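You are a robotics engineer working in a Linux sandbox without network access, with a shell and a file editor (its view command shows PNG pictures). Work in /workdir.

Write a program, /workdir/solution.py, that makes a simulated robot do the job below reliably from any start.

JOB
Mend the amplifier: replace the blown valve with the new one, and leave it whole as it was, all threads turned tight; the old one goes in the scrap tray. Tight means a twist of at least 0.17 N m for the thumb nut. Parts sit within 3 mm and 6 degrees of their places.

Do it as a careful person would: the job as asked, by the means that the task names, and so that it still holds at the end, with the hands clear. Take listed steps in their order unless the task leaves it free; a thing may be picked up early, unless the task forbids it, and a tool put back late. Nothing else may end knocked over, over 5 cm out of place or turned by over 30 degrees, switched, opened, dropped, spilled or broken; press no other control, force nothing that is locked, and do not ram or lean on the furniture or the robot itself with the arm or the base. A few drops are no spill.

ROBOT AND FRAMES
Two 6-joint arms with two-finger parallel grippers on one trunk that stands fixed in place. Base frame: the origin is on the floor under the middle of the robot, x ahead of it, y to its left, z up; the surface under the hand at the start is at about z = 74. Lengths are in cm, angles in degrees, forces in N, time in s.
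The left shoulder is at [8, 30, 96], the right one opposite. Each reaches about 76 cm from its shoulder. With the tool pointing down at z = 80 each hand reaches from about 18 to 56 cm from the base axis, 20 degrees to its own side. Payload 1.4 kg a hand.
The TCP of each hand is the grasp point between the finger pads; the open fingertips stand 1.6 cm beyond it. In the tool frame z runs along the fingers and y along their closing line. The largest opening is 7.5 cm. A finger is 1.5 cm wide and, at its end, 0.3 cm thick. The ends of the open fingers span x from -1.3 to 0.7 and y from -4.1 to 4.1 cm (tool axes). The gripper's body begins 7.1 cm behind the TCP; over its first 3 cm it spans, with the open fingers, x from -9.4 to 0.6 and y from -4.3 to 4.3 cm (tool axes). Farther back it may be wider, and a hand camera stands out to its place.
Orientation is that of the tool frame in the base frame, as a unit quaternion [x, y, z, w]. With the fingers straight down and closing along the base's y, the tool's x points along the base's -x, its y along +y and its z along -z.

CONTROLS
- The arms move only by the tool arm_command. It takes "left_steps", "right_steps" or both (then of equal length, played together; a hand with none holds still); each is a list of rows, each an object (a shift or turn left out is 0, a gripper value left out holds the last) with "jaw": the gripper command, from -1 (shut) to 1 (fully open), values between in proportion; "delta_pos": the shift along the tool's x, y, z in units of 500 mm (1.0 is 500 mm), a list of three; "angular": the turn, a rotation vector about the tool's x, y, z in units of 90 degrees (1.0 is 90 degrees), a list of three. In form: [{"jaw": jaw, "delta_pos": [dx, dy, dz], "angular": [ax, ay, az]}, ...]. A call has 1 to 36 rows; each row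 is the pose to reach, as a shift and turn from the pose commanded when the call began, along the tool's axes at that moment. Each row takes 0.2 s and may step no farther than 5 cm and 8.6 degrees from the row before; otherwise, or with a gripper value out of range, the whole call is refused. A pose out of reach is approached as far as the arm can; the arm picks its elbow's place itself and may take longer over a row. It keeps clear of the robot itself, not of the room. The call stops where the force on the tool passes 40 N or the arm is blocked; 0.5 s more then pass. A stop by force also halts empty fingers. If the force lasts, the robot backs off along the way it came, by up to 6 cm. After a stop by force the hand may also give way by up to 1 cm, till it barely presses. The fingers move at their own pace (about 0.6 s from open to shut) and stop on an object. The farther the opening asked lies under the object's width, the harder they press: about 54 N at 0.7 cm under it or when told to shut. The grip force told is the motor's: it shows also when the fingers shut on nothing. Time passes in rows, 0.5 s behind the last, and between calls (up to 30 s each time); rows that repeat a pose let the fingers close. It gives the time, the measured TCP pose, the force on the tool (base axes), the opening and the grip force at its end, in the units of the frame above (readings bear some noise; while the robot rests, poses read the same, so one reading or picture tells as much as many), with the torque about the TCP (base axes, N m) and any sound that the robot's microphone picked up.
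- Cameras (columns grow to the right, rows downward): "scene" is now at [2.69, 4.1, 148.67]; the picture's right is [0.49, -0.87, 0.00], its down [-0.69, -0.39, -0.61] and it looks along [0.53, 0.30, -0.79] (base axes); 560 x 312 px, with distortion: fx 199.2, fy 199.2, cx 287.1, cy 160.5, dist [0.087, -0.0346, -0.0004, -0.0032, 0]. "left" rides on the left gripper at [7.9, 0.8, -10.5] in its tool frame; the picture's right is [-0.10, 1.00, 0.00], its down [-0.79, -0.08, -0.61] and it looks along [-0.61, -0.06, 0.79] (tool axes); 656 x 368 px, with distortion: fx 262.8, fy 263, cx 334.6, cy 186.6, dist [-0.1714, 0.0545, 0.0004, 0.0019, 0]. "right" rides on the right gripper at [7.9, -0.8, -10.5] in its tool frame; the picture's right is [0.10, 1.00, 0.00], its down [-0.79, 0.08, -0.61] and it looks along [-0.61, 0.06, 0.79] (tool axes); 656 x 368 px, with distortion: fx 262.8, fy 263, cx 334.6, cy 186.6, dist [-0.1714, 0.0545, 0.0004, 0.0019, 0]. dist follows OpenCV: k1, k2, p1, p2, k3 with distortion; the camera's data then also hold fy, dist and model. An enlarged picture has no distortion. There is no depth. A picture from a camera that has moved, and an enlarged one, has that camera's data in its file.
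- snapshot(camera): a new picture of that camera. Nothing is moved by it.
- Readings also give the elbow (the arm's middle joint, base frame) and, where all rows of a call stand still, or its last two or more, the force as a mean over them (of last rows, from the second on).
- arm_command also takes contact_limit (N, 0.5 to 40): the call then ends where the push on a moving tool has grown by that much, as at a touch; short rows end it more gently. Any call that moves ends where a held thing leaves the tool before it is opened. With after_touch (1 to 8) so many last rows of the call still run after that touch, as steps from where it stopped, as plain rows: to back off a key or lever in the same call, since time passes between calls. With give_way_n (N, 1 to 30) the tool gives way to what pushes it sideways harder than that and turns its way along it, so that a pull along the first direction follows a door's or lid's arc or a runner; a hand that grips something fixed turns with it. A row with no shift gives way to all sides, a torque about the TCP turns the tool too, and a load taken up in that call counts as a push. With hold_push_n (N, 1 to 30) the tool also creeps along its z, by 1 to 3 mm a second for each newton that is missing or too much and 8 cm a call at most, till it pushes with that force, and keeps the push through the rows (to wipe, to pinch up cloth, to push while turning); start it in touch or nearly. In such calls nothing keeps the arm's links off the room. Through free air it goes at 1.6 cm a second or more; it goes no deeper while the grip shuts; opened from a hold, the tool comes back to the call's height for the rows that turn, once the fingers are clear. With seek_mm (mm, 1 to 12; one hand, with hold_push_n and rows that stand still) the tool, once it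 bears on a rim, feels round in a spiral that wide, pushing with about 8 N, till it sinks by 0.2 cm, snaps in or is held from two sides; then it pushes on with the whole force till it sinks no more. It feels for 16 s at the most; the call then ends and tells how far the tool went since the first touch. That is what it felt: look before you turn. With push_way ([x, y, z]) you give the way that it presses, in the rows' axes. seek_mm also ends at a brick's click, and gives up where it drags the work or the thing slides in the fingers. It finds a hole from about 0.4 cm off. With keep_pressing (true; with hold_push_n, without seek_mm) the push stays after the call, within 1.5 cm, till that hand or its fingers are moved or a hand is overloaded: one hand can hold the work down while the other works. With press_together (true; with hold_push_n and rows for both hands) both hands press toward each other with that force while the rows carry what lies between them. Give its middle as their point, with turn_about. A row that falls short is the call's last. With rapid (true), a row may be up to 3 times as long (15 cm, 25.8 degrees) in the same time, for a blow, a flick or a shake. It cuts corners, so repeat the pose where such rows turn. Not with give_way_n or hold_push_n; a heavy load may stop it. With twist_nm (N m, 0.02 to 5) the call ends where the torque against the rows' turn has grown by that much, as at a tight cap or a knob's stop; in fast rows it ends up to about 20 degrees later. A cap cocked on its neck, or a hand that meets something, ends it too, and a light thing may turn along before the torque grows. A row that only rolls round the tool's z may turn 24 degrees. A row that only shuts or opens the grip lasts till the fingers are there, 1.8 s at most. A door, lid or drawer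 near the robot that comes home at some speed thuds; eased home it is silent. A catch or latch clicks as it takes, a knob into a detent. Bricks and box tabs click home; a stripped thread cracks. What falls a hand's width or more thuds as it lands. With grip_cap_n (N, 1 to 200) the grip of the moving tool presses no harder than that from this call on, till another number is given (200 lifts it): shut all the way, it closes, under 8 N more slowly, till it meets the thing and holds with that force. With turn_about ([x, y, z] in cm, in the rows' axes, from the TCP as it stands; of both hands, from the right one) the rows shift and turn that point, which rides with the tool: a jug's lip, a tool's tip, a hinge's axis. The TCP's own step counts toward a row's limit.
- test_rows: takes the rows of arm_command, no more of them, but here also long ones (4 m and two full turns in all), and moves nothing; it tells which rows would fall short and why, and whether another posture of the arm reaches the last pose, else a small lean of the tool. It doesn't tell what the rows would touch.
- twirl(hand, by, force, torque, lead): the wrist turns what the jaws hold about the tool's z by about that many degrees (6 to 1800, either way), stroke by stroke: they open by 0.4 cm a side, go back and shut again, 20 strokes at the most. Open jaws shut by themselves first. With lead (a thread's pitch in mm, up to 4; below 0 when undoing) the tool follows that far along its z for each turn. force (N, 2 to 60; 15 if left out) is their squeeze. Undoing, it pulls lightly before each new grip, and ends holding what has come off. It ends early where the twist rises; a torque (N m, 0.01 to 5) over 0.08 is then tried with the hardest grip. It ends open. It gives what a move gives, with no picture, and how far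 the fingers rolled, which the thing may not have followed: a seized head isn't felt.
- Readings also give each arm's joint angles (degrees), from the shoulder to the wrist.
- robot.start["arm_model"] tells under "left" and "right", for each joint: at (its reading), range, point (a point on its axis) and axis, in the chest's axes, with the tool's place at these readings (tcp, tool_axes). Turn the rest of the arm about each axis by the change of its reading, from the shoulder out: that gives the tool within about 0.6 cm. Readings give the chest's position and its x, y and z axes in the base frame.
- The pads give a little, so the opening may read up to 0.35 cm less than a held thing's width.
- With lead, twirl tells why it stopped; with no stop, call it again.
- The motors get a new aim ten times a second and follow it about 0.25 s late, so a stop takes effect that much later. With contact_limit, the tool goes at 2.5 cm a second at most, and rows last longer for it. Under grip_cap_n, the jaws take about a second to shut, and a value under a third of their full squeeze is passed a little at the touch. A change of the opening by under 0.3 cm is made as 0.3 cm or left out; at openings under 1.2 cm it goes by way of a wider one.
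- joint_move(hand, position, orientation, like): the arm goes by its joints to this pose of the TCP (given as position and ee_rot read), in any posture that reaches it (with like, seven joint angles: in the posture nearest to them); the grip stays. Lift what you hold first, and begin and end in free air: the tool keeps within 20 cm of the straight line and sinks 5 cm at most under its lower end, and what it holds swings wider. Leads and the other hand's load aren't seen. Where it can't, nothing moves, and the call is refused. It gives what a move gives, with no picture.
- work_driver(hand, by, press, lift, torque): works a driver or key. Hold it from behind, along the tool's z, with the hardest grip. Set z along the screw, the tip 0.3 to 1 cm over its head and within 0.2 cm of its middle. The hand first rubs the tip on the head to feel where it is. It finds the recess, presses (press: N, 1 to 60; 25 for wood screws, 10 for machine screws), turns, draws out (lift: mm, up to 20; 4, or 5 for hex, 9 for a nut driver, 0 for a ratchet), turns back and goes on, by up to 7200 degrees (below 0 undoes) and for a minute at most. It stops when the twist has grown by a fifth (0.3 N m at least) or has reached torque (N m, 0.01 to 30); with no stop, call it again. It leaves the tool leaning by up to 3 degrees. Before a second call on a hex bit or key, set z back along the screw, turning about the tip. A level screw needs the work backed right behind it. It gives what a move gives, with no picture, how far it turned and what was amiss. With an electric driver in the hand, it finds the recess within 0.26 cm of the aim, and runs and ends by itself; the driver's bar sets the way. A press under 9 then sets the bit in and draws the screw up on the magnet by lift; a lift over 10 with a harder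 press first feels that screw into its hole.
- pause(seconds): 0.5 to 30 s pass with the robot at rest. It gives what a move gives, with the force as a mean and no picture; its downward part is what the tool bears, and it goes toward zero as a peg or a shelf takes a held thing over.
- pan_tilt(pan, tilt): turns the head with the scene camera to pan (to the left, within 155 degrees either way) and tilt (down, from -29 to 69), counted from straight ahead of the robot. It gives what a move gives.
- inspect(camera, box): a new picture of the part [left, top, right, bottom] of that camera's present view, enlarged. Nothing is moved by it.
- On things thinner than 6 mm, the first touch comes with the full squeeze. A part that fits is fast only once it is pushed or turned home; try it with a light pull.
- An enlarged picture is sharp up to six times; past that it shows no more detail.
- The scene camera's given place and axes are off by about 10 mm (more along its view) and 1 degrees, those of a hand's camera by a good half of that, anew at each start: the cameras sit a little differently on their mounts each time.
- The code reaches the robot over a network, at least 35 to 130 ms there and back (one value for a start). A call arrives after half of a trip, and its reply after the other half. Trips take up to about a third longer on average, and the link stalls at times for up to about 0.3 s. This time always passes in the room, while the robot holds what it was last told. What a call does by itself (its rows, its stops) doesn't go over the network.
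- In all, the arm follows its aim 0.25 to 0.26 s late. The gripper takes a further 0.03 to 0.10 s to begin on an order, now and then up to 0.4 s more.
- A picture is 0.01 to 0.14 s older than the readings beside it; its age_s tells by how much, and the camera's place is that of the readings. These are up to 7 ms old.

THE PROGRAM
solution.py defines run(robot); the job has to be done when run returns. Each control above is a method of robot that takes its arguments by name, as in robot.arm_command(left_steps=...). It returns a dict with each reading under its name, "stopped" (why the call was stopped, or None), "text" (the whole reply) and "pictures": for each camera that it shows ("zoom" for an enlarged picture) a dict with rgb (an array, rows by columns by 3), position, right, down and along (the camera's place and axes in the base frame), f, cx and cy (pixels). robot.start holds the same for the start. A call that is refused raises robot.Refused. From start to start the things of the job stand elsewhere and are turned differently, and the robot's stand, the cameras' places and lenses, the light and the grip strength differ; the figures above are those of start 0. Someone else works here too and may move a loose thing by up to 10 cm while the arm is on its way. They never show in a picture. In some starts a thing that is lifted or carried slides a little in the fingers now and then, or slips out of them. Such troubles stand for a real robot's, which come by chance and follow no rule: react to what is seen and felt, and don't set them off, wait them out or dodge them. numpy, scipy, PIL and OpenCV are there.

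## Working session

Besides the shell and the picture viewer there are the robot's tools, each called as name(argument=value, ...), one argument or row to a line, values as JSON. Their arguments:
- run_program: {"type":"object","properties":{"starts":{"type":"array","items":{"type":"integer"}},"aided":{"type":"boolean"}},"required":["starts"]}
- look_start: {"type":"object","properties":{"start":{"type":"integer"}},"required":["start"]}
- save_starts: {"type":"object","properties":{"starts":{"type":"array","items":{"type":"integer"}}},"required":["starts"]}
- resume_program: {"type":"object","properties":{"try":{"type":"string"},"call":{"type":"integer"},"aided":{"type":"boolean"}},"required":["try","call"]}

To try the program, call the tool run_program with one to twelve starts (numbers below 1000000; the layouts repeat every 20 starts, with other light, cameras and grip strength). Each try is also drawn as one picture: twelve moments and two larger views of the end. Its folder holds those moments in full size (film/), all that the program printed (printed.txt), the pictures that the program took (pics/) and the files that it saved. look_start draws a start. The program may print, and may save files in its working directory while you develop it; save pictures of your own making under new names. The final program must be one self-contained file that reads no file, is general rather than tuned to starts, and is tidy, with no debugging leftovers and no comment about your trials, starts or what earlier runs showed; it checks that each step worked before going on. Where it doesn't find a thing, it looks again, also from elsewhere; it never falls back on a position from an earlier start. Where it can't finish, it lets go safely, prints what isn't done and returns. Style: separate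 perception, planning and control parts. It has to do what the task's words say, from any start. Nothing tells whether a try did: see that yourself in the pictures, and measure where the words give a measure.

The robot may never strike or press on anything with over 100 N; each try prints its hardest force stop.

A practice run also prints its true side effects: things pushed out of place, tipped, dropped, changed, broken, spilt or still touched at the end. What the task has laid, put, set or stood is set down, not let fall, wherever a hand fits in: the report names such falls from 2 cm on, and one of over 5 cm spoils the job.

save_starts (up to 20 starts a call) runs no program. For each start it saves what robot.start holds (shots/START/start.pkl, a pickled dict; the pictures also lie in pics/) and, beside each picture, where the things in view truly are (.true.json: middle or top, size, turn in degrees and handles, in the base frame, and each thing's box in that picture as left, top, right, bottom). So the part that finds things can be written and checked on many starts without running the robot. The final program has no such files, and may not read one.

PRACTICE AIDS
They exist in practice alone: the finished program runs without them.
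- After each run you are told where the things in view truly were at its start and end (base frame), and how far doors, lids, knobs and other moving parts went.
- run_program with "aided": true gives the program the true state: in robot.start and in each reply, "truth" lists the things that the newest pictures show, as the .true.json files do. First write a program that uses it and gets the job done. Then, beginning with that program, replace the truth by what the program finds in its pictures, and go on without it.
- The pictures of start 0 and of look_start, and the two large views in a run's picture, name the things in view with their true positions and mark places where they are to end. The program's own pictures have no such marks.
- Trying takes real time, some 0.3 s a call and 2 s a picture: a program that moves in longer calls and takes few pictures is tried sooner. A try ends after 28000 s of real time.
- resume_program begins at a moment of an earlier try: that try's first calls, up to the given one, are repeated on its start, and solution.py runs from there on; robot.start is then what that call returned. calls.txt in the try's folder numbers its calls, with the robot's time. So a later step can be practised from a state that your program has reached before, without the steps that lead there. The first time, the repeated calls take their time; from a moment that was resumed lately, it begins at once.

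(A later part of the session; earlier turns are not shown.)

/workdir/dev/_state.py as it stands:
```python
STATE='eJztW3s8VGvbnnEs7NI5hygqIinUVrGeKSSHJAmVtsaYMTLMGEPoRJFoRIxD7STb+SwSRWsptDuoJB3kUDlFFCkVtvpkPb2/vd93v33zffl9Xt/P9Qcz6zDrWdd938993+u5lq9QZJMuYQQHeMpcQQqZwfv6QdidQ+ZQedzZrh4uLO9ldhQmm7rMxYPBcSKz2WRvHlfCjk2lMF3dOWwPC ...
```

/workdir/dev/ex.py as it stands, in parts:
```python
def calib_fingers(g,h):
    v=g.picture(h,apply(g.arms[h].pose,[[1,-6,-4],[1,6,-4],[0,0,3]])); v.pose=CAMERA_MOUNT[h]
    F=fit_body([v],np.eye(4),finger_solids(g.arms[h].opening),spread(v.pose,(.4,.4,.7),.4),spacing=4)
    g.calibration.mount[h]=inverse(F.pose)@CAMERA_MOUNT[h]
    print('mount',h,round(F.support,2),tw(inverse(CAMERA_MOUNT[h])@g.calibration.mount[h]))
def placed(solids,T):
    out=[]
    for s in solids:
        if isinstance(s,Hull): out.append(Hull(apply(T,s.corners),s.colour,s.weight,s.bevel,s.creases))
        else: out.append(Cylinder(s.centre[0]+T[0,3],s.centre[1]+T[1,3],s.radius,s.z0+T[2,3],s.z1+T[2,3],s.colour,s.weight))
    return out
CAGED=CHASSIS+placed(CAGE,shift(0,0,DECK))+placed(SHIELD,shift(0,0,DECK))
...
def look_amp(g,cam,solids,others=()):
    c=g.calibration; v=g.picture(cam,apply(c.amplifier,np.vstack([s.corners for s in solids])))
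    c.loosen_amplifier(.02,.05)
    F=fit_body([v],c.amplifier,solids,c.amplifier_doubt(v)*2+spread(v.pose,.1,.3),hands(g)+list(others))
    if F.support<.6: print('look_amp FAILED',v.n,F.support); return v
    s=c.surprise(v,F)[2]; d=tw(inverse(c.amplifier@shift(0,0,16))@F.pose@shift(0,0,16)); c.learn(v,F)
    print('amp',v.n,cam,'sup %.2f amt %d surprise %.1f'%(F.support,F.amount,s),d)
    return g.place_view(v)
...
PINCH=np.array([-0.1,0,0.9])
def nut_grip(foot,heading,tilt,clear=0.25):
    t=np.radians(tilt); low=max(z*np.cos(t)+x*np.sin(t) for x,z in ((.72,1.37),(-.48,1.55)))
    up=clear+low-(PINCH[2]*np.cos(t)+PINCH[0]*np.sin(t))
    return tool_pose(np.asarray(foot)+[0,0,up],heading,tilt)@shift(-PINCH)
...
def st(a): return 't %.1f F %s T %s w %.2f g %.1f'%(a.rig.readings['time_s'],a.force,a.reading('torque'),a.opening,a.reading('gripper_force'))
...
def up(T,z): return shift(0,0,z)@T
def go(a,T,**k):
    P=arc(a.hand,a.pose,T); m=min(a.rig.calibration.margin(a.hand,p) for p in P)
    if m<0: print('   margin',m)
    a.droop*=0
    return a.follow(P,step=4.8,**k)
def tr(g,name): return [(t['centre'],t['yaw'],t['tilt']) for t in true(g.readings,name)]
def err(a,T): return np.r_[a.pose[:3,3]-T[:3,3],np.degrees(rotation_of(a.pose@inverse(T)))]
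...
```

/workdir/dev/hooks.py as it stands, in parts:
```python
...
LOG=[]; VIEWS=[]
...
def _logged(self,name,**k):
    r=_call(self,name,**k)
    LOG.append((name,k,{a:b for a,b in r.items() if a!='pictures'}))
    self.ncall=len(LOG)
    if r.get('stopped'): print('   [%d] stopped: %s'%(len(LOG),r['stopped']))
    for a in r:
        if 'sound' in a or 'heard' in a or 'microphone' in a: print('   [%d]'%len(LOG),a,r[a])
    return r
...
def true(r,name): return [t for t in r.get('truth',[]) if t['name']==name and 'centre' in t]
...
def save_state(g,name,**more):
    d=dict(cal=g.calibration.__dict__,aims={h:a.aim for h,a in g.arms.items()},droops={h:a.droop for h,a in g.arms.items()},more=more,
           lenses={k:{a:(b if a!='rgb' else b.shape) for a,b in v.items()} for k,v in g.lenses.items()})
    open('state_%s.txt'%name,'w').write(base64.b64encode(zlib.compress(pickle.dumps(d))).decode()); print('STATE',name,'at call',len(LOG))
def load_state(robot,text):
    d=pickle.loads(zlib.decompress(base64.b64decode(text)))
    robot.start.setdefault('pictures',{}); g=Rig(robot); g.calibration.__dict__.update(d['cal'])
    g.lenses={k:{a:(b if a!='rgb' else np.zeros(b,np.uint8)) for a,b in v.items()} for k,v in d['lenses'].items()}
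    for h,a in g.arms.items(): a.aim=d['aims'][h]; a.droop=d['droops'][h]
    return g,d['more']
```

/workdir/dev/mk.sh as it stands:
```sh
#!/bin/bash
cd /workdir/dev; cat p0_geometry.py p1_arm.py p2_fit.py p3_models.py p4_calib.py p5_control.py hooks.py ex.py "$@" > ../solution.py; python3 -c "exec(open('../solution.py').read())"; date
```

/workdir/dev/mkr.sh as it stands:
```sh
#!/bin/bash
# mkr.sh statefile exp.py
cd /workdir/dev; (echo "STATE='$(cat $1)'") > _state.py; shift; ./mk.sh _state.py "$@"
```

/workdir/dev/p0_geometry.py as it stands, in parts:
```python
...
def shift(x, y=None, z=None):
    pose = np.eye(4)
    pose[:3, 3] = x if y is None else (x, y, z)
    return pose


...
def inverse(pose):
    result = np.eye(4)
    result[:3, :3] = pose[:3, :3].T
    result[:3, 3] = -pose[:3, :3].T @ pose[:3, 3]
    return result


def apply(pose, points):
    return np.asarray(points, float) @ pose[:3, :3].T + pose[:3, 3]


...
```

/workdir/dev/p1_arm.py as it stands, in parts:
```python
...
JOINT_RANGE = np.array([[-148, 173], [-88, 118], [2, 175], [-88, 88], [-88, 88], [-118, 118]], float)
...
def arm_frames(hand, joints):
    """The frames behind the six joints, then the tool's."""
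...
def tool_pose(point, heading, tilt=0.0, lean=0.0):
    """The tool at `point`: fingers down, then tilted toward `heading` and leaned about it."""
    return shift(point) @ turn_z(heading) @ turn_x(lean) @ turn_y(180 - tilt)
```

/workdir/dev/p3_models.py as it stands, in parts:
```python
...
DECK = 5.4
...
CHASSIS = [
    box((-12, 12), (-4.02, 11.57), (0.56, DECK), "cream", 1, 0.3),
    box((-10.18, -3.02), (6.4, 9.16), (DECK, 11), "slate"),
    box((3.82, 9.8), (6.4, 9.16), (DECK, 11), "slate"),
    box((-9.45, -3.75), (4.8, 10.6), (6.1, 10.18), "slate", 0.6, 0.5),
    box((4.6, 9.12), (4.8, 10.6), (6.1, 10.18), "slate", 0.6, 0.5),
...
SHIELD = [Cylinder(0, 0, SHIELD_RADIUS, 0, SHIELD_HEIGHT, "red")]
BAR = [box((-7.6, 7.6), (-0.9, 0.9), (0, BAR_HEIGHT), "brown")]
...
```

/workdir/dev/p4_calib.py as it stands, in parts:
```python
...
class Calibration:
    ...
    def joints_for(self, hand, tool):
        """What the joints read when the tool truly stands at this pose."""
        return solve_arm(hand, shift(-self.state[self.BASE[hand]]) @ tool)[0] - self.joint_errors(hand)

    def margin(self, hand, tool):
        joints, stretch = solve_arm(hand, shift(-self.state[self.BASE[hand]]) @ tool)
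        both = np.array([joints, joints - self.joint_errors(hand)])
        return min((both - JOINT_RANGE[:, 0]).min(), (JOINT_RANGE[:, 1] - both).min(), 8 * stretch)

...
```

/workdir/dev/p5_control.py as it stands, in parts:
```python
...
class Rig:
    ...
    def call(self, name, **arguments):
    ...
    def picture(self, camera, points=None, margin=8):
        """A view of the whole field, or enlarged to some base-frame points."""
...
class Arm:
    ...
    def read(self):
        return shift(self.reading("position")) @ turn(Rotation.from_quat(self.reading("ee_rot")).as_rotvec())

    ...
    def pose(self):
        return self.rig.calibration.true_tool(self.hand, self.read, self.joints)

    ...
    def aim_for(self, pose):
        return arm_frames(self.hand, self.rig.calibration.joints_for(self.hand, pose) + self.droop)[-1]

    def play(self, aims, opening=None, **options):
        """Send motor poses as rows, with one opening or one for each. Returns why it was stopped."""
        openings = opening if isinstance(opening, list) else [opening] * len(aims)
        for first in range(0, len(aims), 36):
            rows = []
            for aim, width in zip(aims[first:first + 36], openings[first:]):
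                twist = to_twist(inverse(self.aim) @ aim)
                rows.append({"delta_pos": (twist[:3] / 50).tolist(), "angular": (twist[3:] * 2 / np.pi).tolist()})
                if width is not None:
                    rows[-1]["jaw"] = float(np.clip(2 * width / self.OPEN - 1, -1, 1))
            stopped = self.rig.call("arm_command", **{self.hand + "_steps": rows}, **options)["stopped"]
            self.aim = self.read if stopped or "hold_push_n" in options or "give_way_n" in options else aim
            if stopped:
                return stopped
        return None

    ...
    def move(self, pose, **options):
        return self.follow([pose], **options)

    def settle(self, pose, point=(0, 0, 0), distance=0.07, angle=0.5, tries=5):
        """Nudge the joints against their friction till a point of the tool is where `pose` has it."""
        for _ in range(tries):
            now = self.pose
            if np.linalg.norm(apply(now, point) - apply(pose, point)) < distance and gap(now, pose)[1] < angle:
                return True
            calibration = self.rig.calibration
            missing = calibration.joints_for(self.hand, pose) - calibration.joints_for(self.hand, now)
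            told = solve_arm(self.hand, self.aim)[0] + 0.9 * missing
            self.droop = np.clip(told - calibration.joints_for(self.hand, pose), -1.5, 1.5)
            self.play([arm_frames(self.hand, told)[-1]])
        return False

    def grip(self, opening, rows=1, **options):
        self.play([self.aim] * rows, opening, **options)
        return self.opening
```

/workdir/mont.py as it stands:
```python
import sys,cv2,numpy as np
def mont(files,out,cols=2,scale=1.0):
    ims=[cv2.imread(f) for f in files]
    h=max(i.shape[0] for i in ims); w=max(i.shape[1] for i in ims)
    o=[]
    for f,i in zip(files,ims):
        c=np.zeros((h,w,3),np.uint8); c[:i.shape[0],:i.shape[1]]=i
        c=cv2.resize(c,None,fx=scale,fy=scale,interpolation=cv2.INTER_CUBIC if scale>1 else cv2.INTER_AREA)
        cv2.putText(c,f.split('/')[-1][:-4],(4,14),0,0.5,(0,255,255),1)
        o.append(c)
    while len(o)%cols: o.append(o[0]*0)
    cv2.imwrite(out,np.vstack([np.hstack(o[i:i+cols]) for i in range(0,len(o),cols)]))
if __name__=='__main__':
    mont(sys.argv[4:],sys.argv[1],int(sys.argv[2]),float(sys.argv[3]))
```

```bash
cd /workdir/dev; python3 - <<'EOF'
s=open('p5_control.py').read()
s=s.replace('''        return arm_frames(self.hand, self.rig.calibration.joints_for(self.hand, pose) + self.droop)[-1]
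''','''        return self.aim_at(self.rig.calibration.joints_for(self.hand, pose) + self.droop)

    def aim_at(self, joints):
        return arm_frames(self.hand, np.clip(joints, JOINT_RANGE[:, 0] + 0.5, JOINT_RANGE[:, 1] - 0.5))[-1]
''')
s=s.replace('''            stopped = self.rig.call("arm_command", **{self.hand + "_steps": rows}, **options)["stopped"]
            self.aim = self.read if stopped or "hold_push_n" in options or "give_way_n" in options else aim
''','''            reply = self.rig.call("arm_command", **{self.hand + "_steps": rows}, **options)
            stopped = reply["stopped"]
            rebased = stopped or "out of reach" in reply["text"] or "hold_push_n" in options or "give_way_n" in options
            self.aim = self.read if rebased else aim
''')
s=s.replace("self.play([arm_frames(self.hand, told)[-1]])","self.play([self.aim_at(told)])")
open('p5_control.py','w').write(s)
s=open('hooks.py').read()
s=s.replace("    for a in r:\n","    if 'out of reach' in r.get('text',''): print('   [%d] OUT OF REACH'%len(LOG),[l for l in r['text'].split('\\n') if 'out of reach' in l][0][50:200])\n    for a in r:\n")
open('hooks.py','w').write(s)
EOF
cat > e7.py <<'EOF'
def experiment(robot):
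    g,m=load_state(robot,STATE); h='left'; a=g.arms[h]; c=g.calibration; yaw=m['yaw']
    def handle(z=0): return tool_pose(apply(c.amplifier,(0,0,17.3+z)),yaw,30)@shift(-PINCH)
    go(a,handle(4),opening=6.3); look_amp(g,h,CAGED); a.move(handle(),step=1); look_amp(g,h,CAGED); a.settle(handle()); w=a.grip(0); print('grip',w,st(a)); g.picture(h)
    if w<4: return
    save_state(g,'f',yaw=yaw)
    for z in (1,2.5,13.5):
        a.move(handle(z),step=.5 if z<3 else 2); print(z,st(a),err(a,handle(z)),tr(g,'guard cage')); g.picture(h)
    g.picture('scene',apply(c.amplifier,[[-12,-4,0],[12,4,30]]))
    P=tool_pose((52,41,74+17.3-5.4),-20,30)@shift(-PINCH)
    go(a,up(P,19)); a.move(up(P,1.5)); print(st(a),err(a,up(P,1.5)),tr(g,'guard cage')); a.move(up(P,-.3),step=.4); print(st(a),err(a,P),tr(g,'guard cage'))
    a.grip(7.5); a.move(up(P,12)); g.picture(h); print(tr(g,'guard cage'))
    S=CHASSIS+placed(SHIELD,shift(0,0,DECK))+placed(BAR,shift(0,0,14.2))
    for p,hd,t in (((-4,2,22),0,5),((0,3,22),0,30),((3,0,22),-80,10)):
        go(a,tool_pose(apply(c.amplifier,p),yaw+hd,t),opening=7.5); look_amp(g,h,S)
        g.picture(h,apply(c.amplifier,[[-8,-2,5],[8,2,17]]))
    save_state(g,'g',yaw=yaw)
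    def bar(z=0): return nut_grip(apply(c.amplifier,(0,0,14.2+z)),yaw-90,15,0.1)
    go(a,bar(4),opening=3.5); a.move(bar(),step=1); look_amp(g,h,S); a.settle(bar()); w=a.grip(0,grip_cap_n=30); print('grip',w,st(a)); g.picture(h)
    if w<1.3: return
    for z in (1,4.5):
        a.move(bar(z),step=.5); print(z,st(a),err(a,bar(z)),tr(g,'keeper bar')); g.picture(h)
    P=nut_grip(np.array([36.3,13,74]),yaw-90,15,0.1)
    go(a,up(P,19)); a.move(up(P,1.5)); a.move(up(P,-.1),step=.4); print(st(a),err(a,P),tr(g,'keeper bar'))
    a.grip(4); a.move(up(P,6)); g.picture(h); a.move(up(P,20)); print(tr(g,'keeper bar'))
    S=CHASSIS+placed(SHIELD,shift(0,0,DECK))
    for p,hd,t in (((0,2,21),0,3),):
        go(a,tool_pose(apply(c.amplifier,p),yaw+hd,t),opening=7.5); look_amp(g,h,S)
        g.picture(h,apply(c.amplifier,[[-8,-2,5],[8,2,17]]))
    def shield(z=0): return tool_pose(apply(c.amplifier,(0,0,12.7+z)),yaw,20)@shift(-PINCH)
    go(a,shield(4),opening=5.6); a.move(shield(),step=1); look_amp(g,h,S); a.settle(shield()); w=a.grip(0,grip_cap_n=30); print('grip',w,st(a)); g.picture(h)
    save_state(g,'h',yaw=yaw)
    if w<3: return
    for z in (1,5,13):
        a.move(shield(z),step=.5 if z<3 else 2); print(z,st(a),err(a,shield(z)),tr(g,'valve shield')); g.picture(h)
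    P=tool_pose((44,32,74+12.7-5.4),0,20)@shift(-PINCH)
    go(a,up(P,19)); a.move(up(P,1.5)); a.move(up(P,-.2),step=.4); print(st(a),err(a,P),tr(g,'valve shield'))
    a.grip(6); a.move(up(P,8)); g.picture(h); a.move(up(P,16)); print(tr(g,'valve shield'))
    for p,hd,t in (((0,2,21),0,3),((0,2,20),0,35)):
        go(a,tool_pose(apply(c.amplifier,p),yaw+hd,t),opening=7.5); look_amp(g,h,CHASSIS)
        g.picture(h,apply(c.amplifier,[[-8,-2,5],[8,2,17]]))
    print([t for t in g.readings['truth'] if 'valve' in t['name'] or 'socket' in t['name']])
    save_state(g,'i',yaw=yaw)
EOF
./mkr.sh ../runs/010_start0/state_e.txt e7.py
```

```text
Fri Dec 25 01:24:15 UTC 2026
```

resume_program(
  try="010_start0",
  call=87,
  aided=true,
)

```text
start 0: the program ran to its end; ended at 301 s after 85 calls; force stops 0; side effects: none; picture: runs/011_start0/film.png
truly, at the start (base frame, cm): valve amplifier middle [47.5, 13.7, 82.6], turned -83.0 degrees; guard cage middle [43.8, 13.2, 85.7], turned -83.0 degrees; new valve middle [65.1, 4.6, 75.5], turned -152.0 degrees; valve shield middle [43.7, 13.2, 83.8], turned -83.0 degrees; thumb nut middle [43.0, 20.0, 90.6], turned -83.0 degrees; thumb nut middle [44.5, 6.5, 90.6], turned -83.0 degrees; scrap tray top [50.8, -8.6, 74.4], turned -76.0 degrees; transistor middle [49.7, -35.0, 74.7], turned -90.0 degrees; transistor middle [43.7, -41.2, 74.7], turned -90.0 degrees; yellow potentiometer middle [49.7, -41.2, 75.7], turned -90.0 degrees; white jack socket middle [55.7, -34.8, 74.7], turned -90.0 degrees; pedal battery middle [42.7, -48.2, 74.8], turned -90.0 degrees; black jack socket middle [61.7, -35.2, 74.7], turned -90.0 degrees; circuit board middle [54.2, -48.2, 75.6], turned -90.0 degrees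; parts rest middle [54.2, -48.2, 74.6], turned -90.0 degrees; scrap tray middle [50.8, -8.6, 75.5], turned 104.0 degrees
truly, at the end (base frame, cm): valve amplifier middle [47.5, 13.7, 82.6], turned -83.0 degrees; keeper bar middle [36.7, 13.1, 74.4], turned -83.0 degrees; guard cage middle [52.2, 40.6, 80.3], turned -110.0 degrees; new valve middle [65.1, 4.6, 75.5], turned -152.0 degrees; valve shield middle [44.4, 31.6, 78.4], turned -90.0 degrees; thumb nut middle [38.4, 30.8, 74.6], turned -115.0 degrees; thumb nut middle [38.4, 35.8, 74.6], turned 157.0 degrees; blown valve middle [43.7, 13.2, 83.5], turned -83.0 degrees; scrap tray top [50.8, -8.6, 74.4], turned -76.0 degrees; transistor middle [49.7, -35.0, 74.7], turned -90.0 degrees; transistor middle [43.7, -41.2, 74.7], turned -90.0 degrees; yellow potentiometer middle [49.7, -41.2, 75.7], turned -90.0 degrees; white jack socket middle [55.7, -34.8, 74.7], turned -90.0 degrees; pedal battery middle [42.7, -48.2, 74.8], turned -90.0 degrees; black jack socket middle [61.7, -35.2, 74.7], turned -90.0 degrees; circuit board middle [54.2, -48.2, 75.6], turned -90.0 degrees
t 429 surprise 2.4 [ 0.26 -0.1  -0.09 -0.   -0.37 -0.15]
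STATE g at call 33
amp 36 left sup 0.87 amt 335 surprise 1.5 [-0.    0.05 -0.05  0.04 -0.09  0.4 ]
grip 1.72 t 262.7 F [-8.2  1.9  3.3] T [-0.05 -0.01  0.1 ] w 1.72 g 31.5
1 t 263.8 F [ 6.4 -1.8  1.6] T [-0.06  0.16  0.04] w 1.72 g 32.1 [ 0.08 -0.09 -0.46  0.11 -0.11  0.02] [([43.8, 13.3, 88.9], -83.0, 0)]
4.5 t 265.8 F [-1.3 -0.2 -2. ] T [-0.06 -0.08  0.  ] w 1.72 g 31.7 [ 0.06  0.   -1.14  0.36  0.72 -0.02] [([43.7, 13.3, 91.7], -83.0, 1)]
t 270.1 F [0.2 0.5 1.4] T [-0.01  0.06  0.02] w 1.68 g 30.9 [ 0.2  -0.16  0.12 -0.28 -0.04  0.09] [([36.7, 13.1, 74.4], -83.0, 0)]
[([36.7, 13.1, 74.4], -83.0, 0)]
amp 56 left sup 0.84 amt 401 surprise 1.9 [-0.25  0.05 -0.09 -0.05  0.2   0.26]
amp 60 left sup 0.84 amt 337 surprise 1.8 [ 0.15  0.03 -0.01 -0.1   0.06 -0.03]
grip 3.98 t 284.2 F [ 6.6 -3.5 -0.8] T [0.19 0.09 0.04] w 3.98 g 32.1
STATE h at call 66
   [67] heard pop
1 t 285.4 F [-0.7  0.7 -2.3] T [-0.01 -0.07 -0.05] w 3.98 g 31.5 [-0.09 -0.05 -0.5   0.04  0.58 -0.08] [([43.6, 13.3, 84.3], -83.0, 0)]
5 t 286.5 F [ 4.8 -2.8 -0.8] T [-0.04 -0.02  0.05] w 3.98 g 31.3 [-0.1  -0.09 -0.56  0.1   0.79  0.16] [([43.5, 13.2, 88.2], -83.0, 1)]
13 t 287.9 F [ 3.6 -1.   0. ] T [-0.08 -0.14  0.01] w 3.98 g 31.8 [ 0.03 -0.09 -0.16 -0.19  0.18  0.02] [([43.7, 13.1, 96.6], -83.0, 0)]
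t 293.2 F [ 0.5 -0.2  0.8] T [0.03 0.05 0.01] w 3.98 g 31.9 [-0.04 -0.02 -0.01  0.21  0.21  0.16] [([44.4, 31.6, 78.6], -90.0, 0)]
[([44.4, 31.6, 78.4], -90.0, 0)]
amp 81 left sup 0.84 amt 315 surprise 0.9 [-0.07 -0.05 -0.09 -0.09  0.17 -0.05]
amp 84 left sup 0.79 amt 159 surprise 1.3 [0.01 0.15 0.14 0.37 0.06 0.18]
[{'name': 'valve amplifier', 'centre': [47.5, 13.7, 82.6], 'size': [24.0, 15.6, 17.3], 'yaw': -83.0, 'tilt': 0, 'foot_top_z': [74.0, 91.3]}, {'name': 'new valve', 'centre': [65.1, 4.6, 75.5], 'size': [3.2, 3.2, 8.0], 'yaw': -152.0, 'tilt': 92, 'foot_top_z': [73.5, 77.5]}, {'name': 'valve shield', 'centre': [44.4, 31.6, 78.4], 'size': [4.1, 4.1, 8.8], 'yaw': -90.0, 'tilt': 0, 'foot_top_z': [74.0, 82.8]}, {'name': 'blown valve', 'centre': [43.7, 13.2, 83.5], 'size': [3.2, 3.2, 8.0], 'yaw': -83.0, 'tilt': 0, 'foot_top_z': [79.5, 87.5]}, {'name': 'white jack socket', 'centre': [55.7, -34.8, 74.7], 'size': [2.1, 1.5, 1.5], 'yaw': -90.0, 'tilt': 0, 'foot_top_z': [74.0, 75.5]}, {'name': 'black jack socket', 'centre': [61.7, -35.2, 74.7], 'size': [2.1, 1.5, 1.5], 'yaw': -90.0, 'tilt': 0, 'foot_top_z': [74.0, 75.5]}]
STATE i at call 85
```

```bash
cd /workdir; ls runs/011*/pics/*.png | xargs -n1 basename | tr '\n' ' '; head -c 2000 runs/011*/printed.txt
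```

```text
122_zoom.png 124_zoom.png 132_zoom.png 134_zoom.png 136_zoom.png 138_zoom.png 139_zoom.png 146_zoom.png 148_zoom.png 149_zoom.png 151_zoom.png 152_zoom.png 154_zoom.png 155_zoom.png 159_zoom.png 166_zoom.png 168_zoom.png 170_zoom.png 177_zoom.png 180_zoom.png 181_zoom.png 184_zoom.png 190_zoom.png 193_zoom.png 195_zoom.png 197_zoom.png 203_zoom.png 206_zoom.png 207_zoom.png 210_zoom.png 211_zoom.png amp 2 left sup 0.79 amt 503 surprise 3.2 [-0.13  0.23  0.05  0.47 -0.   -0.52]
amp 4 left sup 0.80 amt 666 surprise 2.1 [ 0.02 -0.04 -0.02  0.27 -0.03 -0.25]
grip 4.76 t 234.2 F [-0.5  0.4 -0.3] T [-0.07 -0.02 -0.03] w 4.76 g 53.5
STATE f at call 11
1 t 235.2 F [ 8.4 -3.5 -1.9] T [-0.09  0.06  0.06] w 4.76 g 53.5 [-0.03 -0.11 -0.42 -0.14 -0.04  0.29] [([43.7, 13.4, 86.2], -84.0, 0)]
2.5 t 236.5 F [-2.1  2.  -4.9] T [-0.11 -0.11  0.  ] w 4.76 g 53.5 [-0.33  0.07 -0.74  0.13  0.63  0.46] [([43.3, 13.5, 87.4], -84.0, 1)]
13.5 t 238.3 F [-0.3  1.4 -3.7] T [-0.07 -0.09 -0.02] w 4.76 g 53.5 [-0.54  0.13 -0.38  0.38  0.85  0.26] [([43.0, 13.6, 98.8], -84.0, 1)]
t 242.8 F [1.1 0.9 0.1] T [0.02 0.12 0.03] w 4.76 g 54.5 [-0.47 -0.08 -0.47  0.27  1.61  0.38] [([51.8, 40.4, 81.5], -110.0, 2)]
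t 244.4 F [4.6 1.9 1.9] T [-0.07  0.13  0.02] w 4.76 g 54.1 [-0.16  0.12 -0.13  0.59  0.71  0.41] [([52.3, 40.6, 80.3], -110.0, 1)]
[([52.2, 40.6, 80.3], -110.0, 0)]
amp 26 left sup 0.87 amt 502 surprise 1.8 [-0.11 -0.06 -0.21 -0.1   0.31  0.09]
amp 29 left sup 0.88 amt 277 surprise 1.5 [ 0.    0.22  0.1   0.31 -0.03  0.11]
amp 32 left sup 0.93 amt 429 surprise 2.4 [ 0.26 -0.1  -0.09 -0.   -0.37 -0.15]
STATE g at call 33
amp 36 left sup 0.87 amt 335 surprise 1.5 [-0.    0.05 -0.05  0.04 -0.09  0.4 ]
grip 1.72 t 262.7 F [-8.2  1.9  3.3] T [-0.05 -0.01  0.1 ] w 1.72 g 31.5
1 t 263.8 F [ 6.4 -1.8  1.6] T [-0.06  0.16  0.04] w 1.72 g 32.1 [ 0.08 -0.09 -0.46  0.11 -0.11  0.02] [([43.8, 13.3, 88.9], -83.0, 0)]
4.5 t 265.8 F [-1.3 -0.2 -2. ] T [-0.06 -0.08  0.  ] w 1.72 g 31.7 [ 0.06  0.   -1.14  0.36  0.72 -0.02] [([43.7, 13.3, 91.7], -83.0, 1)]
t 270.1 F [0.2 0.5 1.4] T [-0.01  0.06  0.02] w 1.68 g 30.9 [ 0.2  -0.16  0.12 -0.28 -0.04  0.09] [([36.7, 13.1, 74.4], -83.0, 0)]
[([36.7, 13.1, 74.4], -83.0, 0)]
amp 56 left sup 0.84 amt 401 surprise 1.9 [-0.25  0.05 -0.09 -0.05  0.2   0.26]
amp 60 left sup 0.84 amt 337 surprise 1.8 [ 0.15  0.03 -0.01 -0.1   0.06 -0.03]
grip 3.98 t 284.2 F [ 6.6 -3.5 -
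```

```bash
cd /workdir; P=runs/011_start0/pics; python3 mont.py pics/a.png 3 1 $P/{124,132,134,136,138,139,149,152,155,159,166,170}_zoom.png; python3 mont.py pics/b.png 3 1 $P/{177,180,181,184,190,193,195,197,203,207,210,211}_zoom.png
```

```text
(no output)
```

View /workdir/pics/a.png

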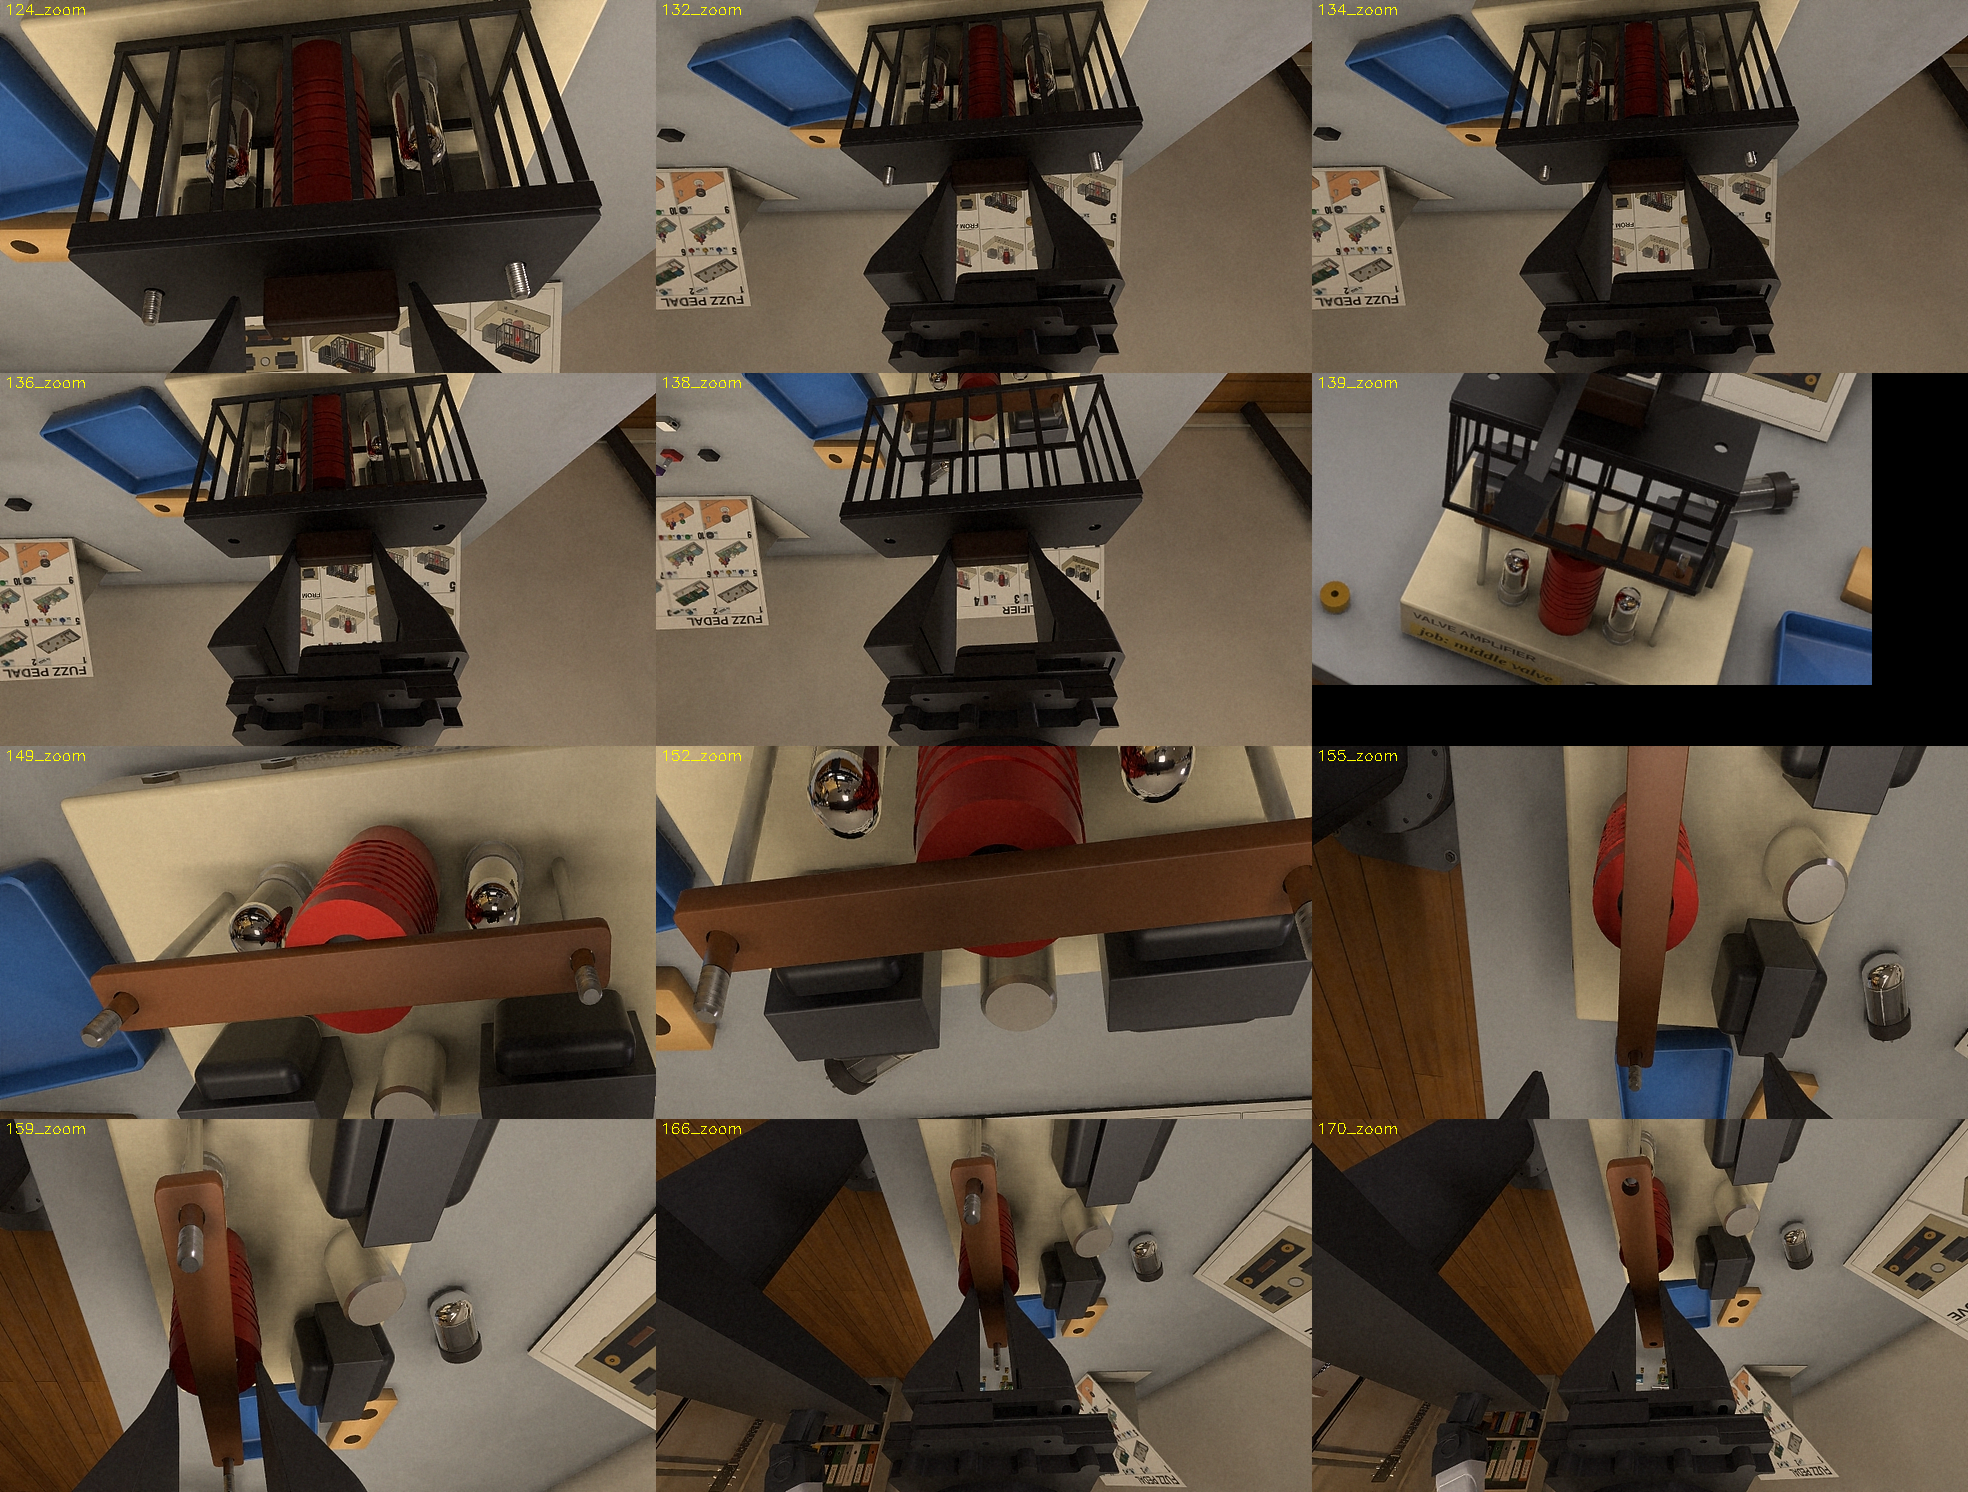

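View /workdir/pics/b.png

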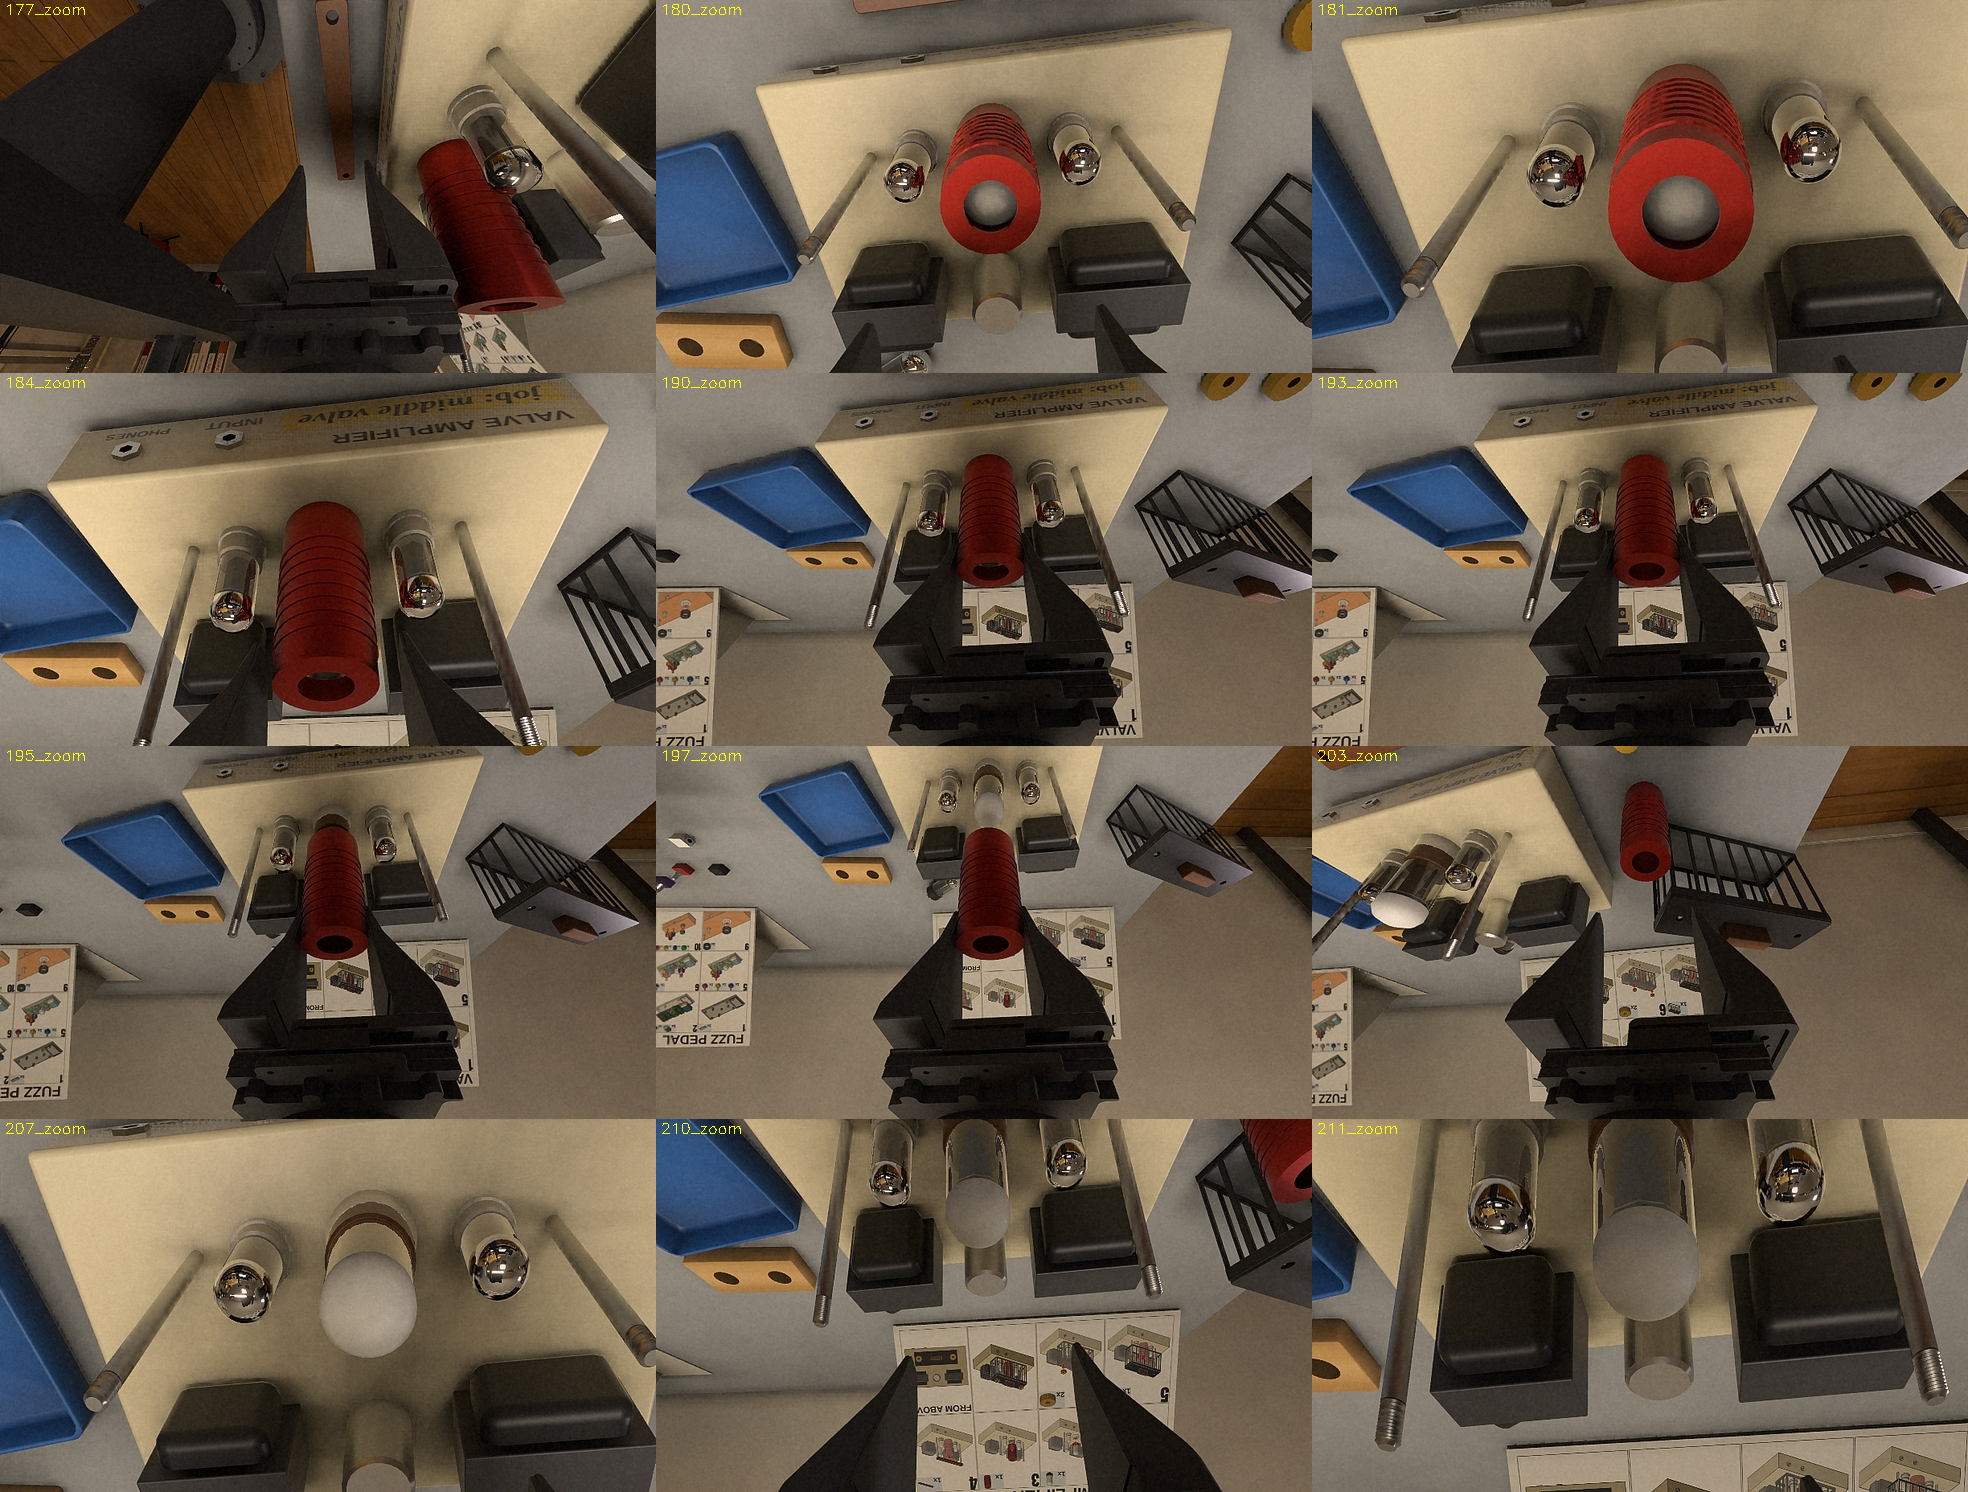

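```bash
cd /workdir/dev; tail -2 ../runs/011_start0/calls.txt; cat > e8.py <<'EOF'
def experiment(robot):
    g,m=load_state(robot,STATE); h='left'; a=g.arms[h]; c=g.calibration; yaw=m['yaw']; b=g.arms['right']
    V=lambda: [(t['centre'],t['yaw'],t['tilt'],t['foot_top_z']) for t in true(g.readings,'blown valve')]
    def valve(z=0,hd=0): return tool_pose(apply(c.amplifier,(0,0,11+z)),yaw+hd,20)@shift(-PINCH)
    go(a,valve(5),opening=4.6); a.move(valve(),step=1); look_amp(g,h,CHASSIS); a.settle(valve()); w=a.grip(0,grip_cap_n=25); print('grip',w,st(a)); g.picture(h,apply(c.amplifier,[[-3,-3,5],[3,3,14]]))
    for z in (.5,1,1.5,2,2.5,3.5):
        a.move(valve(z),step=.5); print(z,st(a),err(a,valve(z)),V())
    g.picture(h,apply(c.amplifier,[[-3,-3,5],[3,3,17]])); g.picture(h,apply(c.amplifier,[[-2,-2,5],[2,2,10]]))
    a.move(valve(13),step=2); print(V()); g.picture(h,apply(c.amplifier,[[-2,-2,5],[2,2,7]]))
    save_state(g,'j',yaw=yaw)
    g.picture('scene',apply(c.amplifier,[[-2,-2,5],[2,2,7]]))
    b.move(up(b.pose,10)); calib_fingers(g,'right')
    T=tool_pose((40,8,108),-50,55); go(a,T); vp=a.pose@inverse(valve())@c.amplifier@shift(0,0,5.5)
    print(V(),vp[:3,3],vp[:3,2])
    tip=vp[:3,3]
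    for hd,t,d in ((100,65,(-1,-6,1)),(60,75,(-4,-5,-1)),(110,45,(0,-6,4))):
        T=tool_pose(tip+d,hd,t); print('m',c.margin('right',T))
        if c.margin('right',T)>1: go(b,T); g.picture('right',apply(vp,[[-2,-2,-1],[2,2,3]]))
    go(b,tool_pose((35,-30,100),0,20))
    go(a,tool_pose((38,35,100),0,20))
    for p,hd,t in (((1,-1,21),70,10),):
        T=tool_pose(apply(c.amplifier,p),hd,t); print('m',c.margin('right',T)); go(b,T); look_amp(g,'right',CHASSIS); g.picture('right',apply(c.amplifier,[[-2,-2,5],[2,2,7]]))
    go(b,tool_pose((35,-30,100),0,20))
    go(a,valve(13)); save_state(g,'k',yaw=yaw)
EOF
./mkr.sh ../runs/011_start0/state_i.txt e8.py
```

```text
171 300.6 s inspect
172 300.7 s inspect
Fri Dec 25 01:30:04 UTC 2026
```

resume_program(
  try="011_start0",
  call=172,
  aided=true,
)

```text
start 0: the program ran to its end; ended at 343 s after 35 calls; force stops 0; side effects: va blown is still touched; picture: runs/012_start0/film.png
truly, at the start (base frame, cm): valve amplifier middle [47.5, 13.7, 82.6], turned -83.0 degrees; guard cage middle [43.8, 13.2, 85.7], turned -83.0 degrees; new valve middle [65.1, 4.6, 75.5], turned -152.0 degrees; valve shield middle [43.7, 13.2, 83.8], turned -83.0 degrees; thumb nut middle [43.0, 20.0, 90.6], turned -83.0 degrees; thumb nut middle [44.5, 6.5, 90.6], turned -83.0 degrees; scrap tray top [50.8, -8.6, 74.4], turned -76.0 degrees; transistor middle [49.7, -35.0, 74.7], turned -90.0 degrees; transistor middle [43.7, -41.2, 74.7], turned -90.0 degrees; yellow potentiometer middle [49.7, -41.2, 75.7], turned -90.0 degrees; white jack socket middle [55.7, -34.8, 74.7], turned -90.0 degrees; pedal battery middle [42.7, -48.2, 74.8], turned -90.0 degrees; black jack socket middle [61.7, -35.2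, 74.7], turned -90.0 degrees; circuit board middle [54.2, -48.2, 75.6], turned -90.0 degrees; parts rest middle [54.2, -48.2, 74.6], turned -90.0 degrees; scrap tray middle [50.8, -8.6, 75.5], turned 104.0 degrees
truly, at the end (base frame, cm): valve amplifier middle [47.5, 13.7, 82.6], turned -83.0 degrees; keeper bar middle [36.7, 13.1, 74.4], turned -83.0 degrees; guard cage middle [52.2, 40.6, 80.3], turned -110.0 degrees; new valve middle [65.1, 4.6, 75.5], turned -152.0 degrees; valve shield middle [44.4, 31.6, 78.4], turned -90.0 degrees; thumb nut middle [38.4, 30.8, 74.6], turned -115.0 degrees; thumb nut middle [38.4, 35.8, 74.6], turned 157.0 degrees; blown valve middle [43.5, 13.3, 96.5], turned -83.0 degrees; scrap tray top [50.8, -8.6, 74.4], turned -76.0 degrees; transistor middle [43.7, -41.2, 74.7], turned -90.0 degrees; transistor middle [49.7, -35.0, 74.7], turned -90.0 degrees; yellow potentiometer middle [49.7, -41.2, 75.7], turned -90.0 degrees; pedal battery middle [42.7, -48.2, 74.8], turned -90.0 degrees; white jack socket middle [55.7, -34.8, 74.7], turned -90.0 degrees; scrap tray middle [50.8, -8.6, 75.5], turned 104.0 degrees; blue potentiometer middle [55.7, -41.2, 75.7], turned -90.0 degrees
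amp 3 left sup 0.82 amt 239 surprise 1.5 [-0.09  0.05 -0.08 -0.14 -0.06  0.22]
grip 2.81 t 309.5 F [ 0.2 -1.7  0.2] T [ 0.08 -0.14  0.06] w 2.81 g 26.4
0.5 t 310.6 F [-1.5 -0.1 -3.7] T [ 0.03 -0.11  0.03] w 2.81 g 26.6 [-0.02  0.   -0.56 -0.38  0.11  0.13] [([43.7, 13.3, 83.5], -83.0, 0, [79.5, 87.5])]
1 t 311.4 F [ 1.1 -1.3 -6.5] T [-0.09 -0.27 -0.01] w 2.81 g 26.5 [-0.03 -0.03 -0.99 -0.37  0.23  0.04] [([43.8, 13.2, 83.5], -83.0, 0, [79.5, 87.5])]
   [13] heard pop
1.5 t 312.3 F [ 1.4 -0.5 -3.3] T [-0.07 -0.07  0.02] w 2.81 g 26.2 [-0.02 -0.03 -0.83 -0.17  0.71  0.07] [([43.7, 13.3, 84.2], -83.0, 0, [80.2, 88.2])]
2 t 313.3 F [-5.8  2.  -2. ] T [-0.07 -0.1   0.  ] w 2.81 g 25.9 [-0.17  0.01 -0.31 -0.17  0.7   0.08] [([43.6, 13.3, 85.3], -83.0, 0, [81.3, 89.3])]
2.5 t 314.3 F [-6.1  2.5 -3.3] T [-0.08 -0.06  0.03] w 2.81 g 26.2 [-0.16  0.07 -0.33 -0.05  0.71  0.11] [([43.6, 13.3, 85.8], -83.0, 0, [81.8, 89.8])]
3.5 t 315.5 F [ 0.1  0.5 -2.3] T [-0.02  0.    0.01] w 2.81 g 26.3 [-0.17  0.06 -0.49 -0.06  0.82  0.11] [([43.5, 13.4, 86.6], -83.0, 0, [82.6, 90.6])]
[([43.5, 13.3, 96.3], -83.0, 0, [92.3, 100.3])]
STATE j at call 20
mount right 1.0 [-0.28  0.44 -0.32  0.07  0.32  0.49]
[] [ 42.54   4.95 102.55] [-0.36  0.43  0.83]
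m 25.91663749345446
m 43.47883385506489
m -18.68971361155424
m -58.62479360153276
   margin -58.62479360153276
amp 32 right sup 0.89 amt 227 surprise 0.9 [ 0.21  0.24  0.18 -0.24  1.16 -0.72]
STATE k at call 35
```

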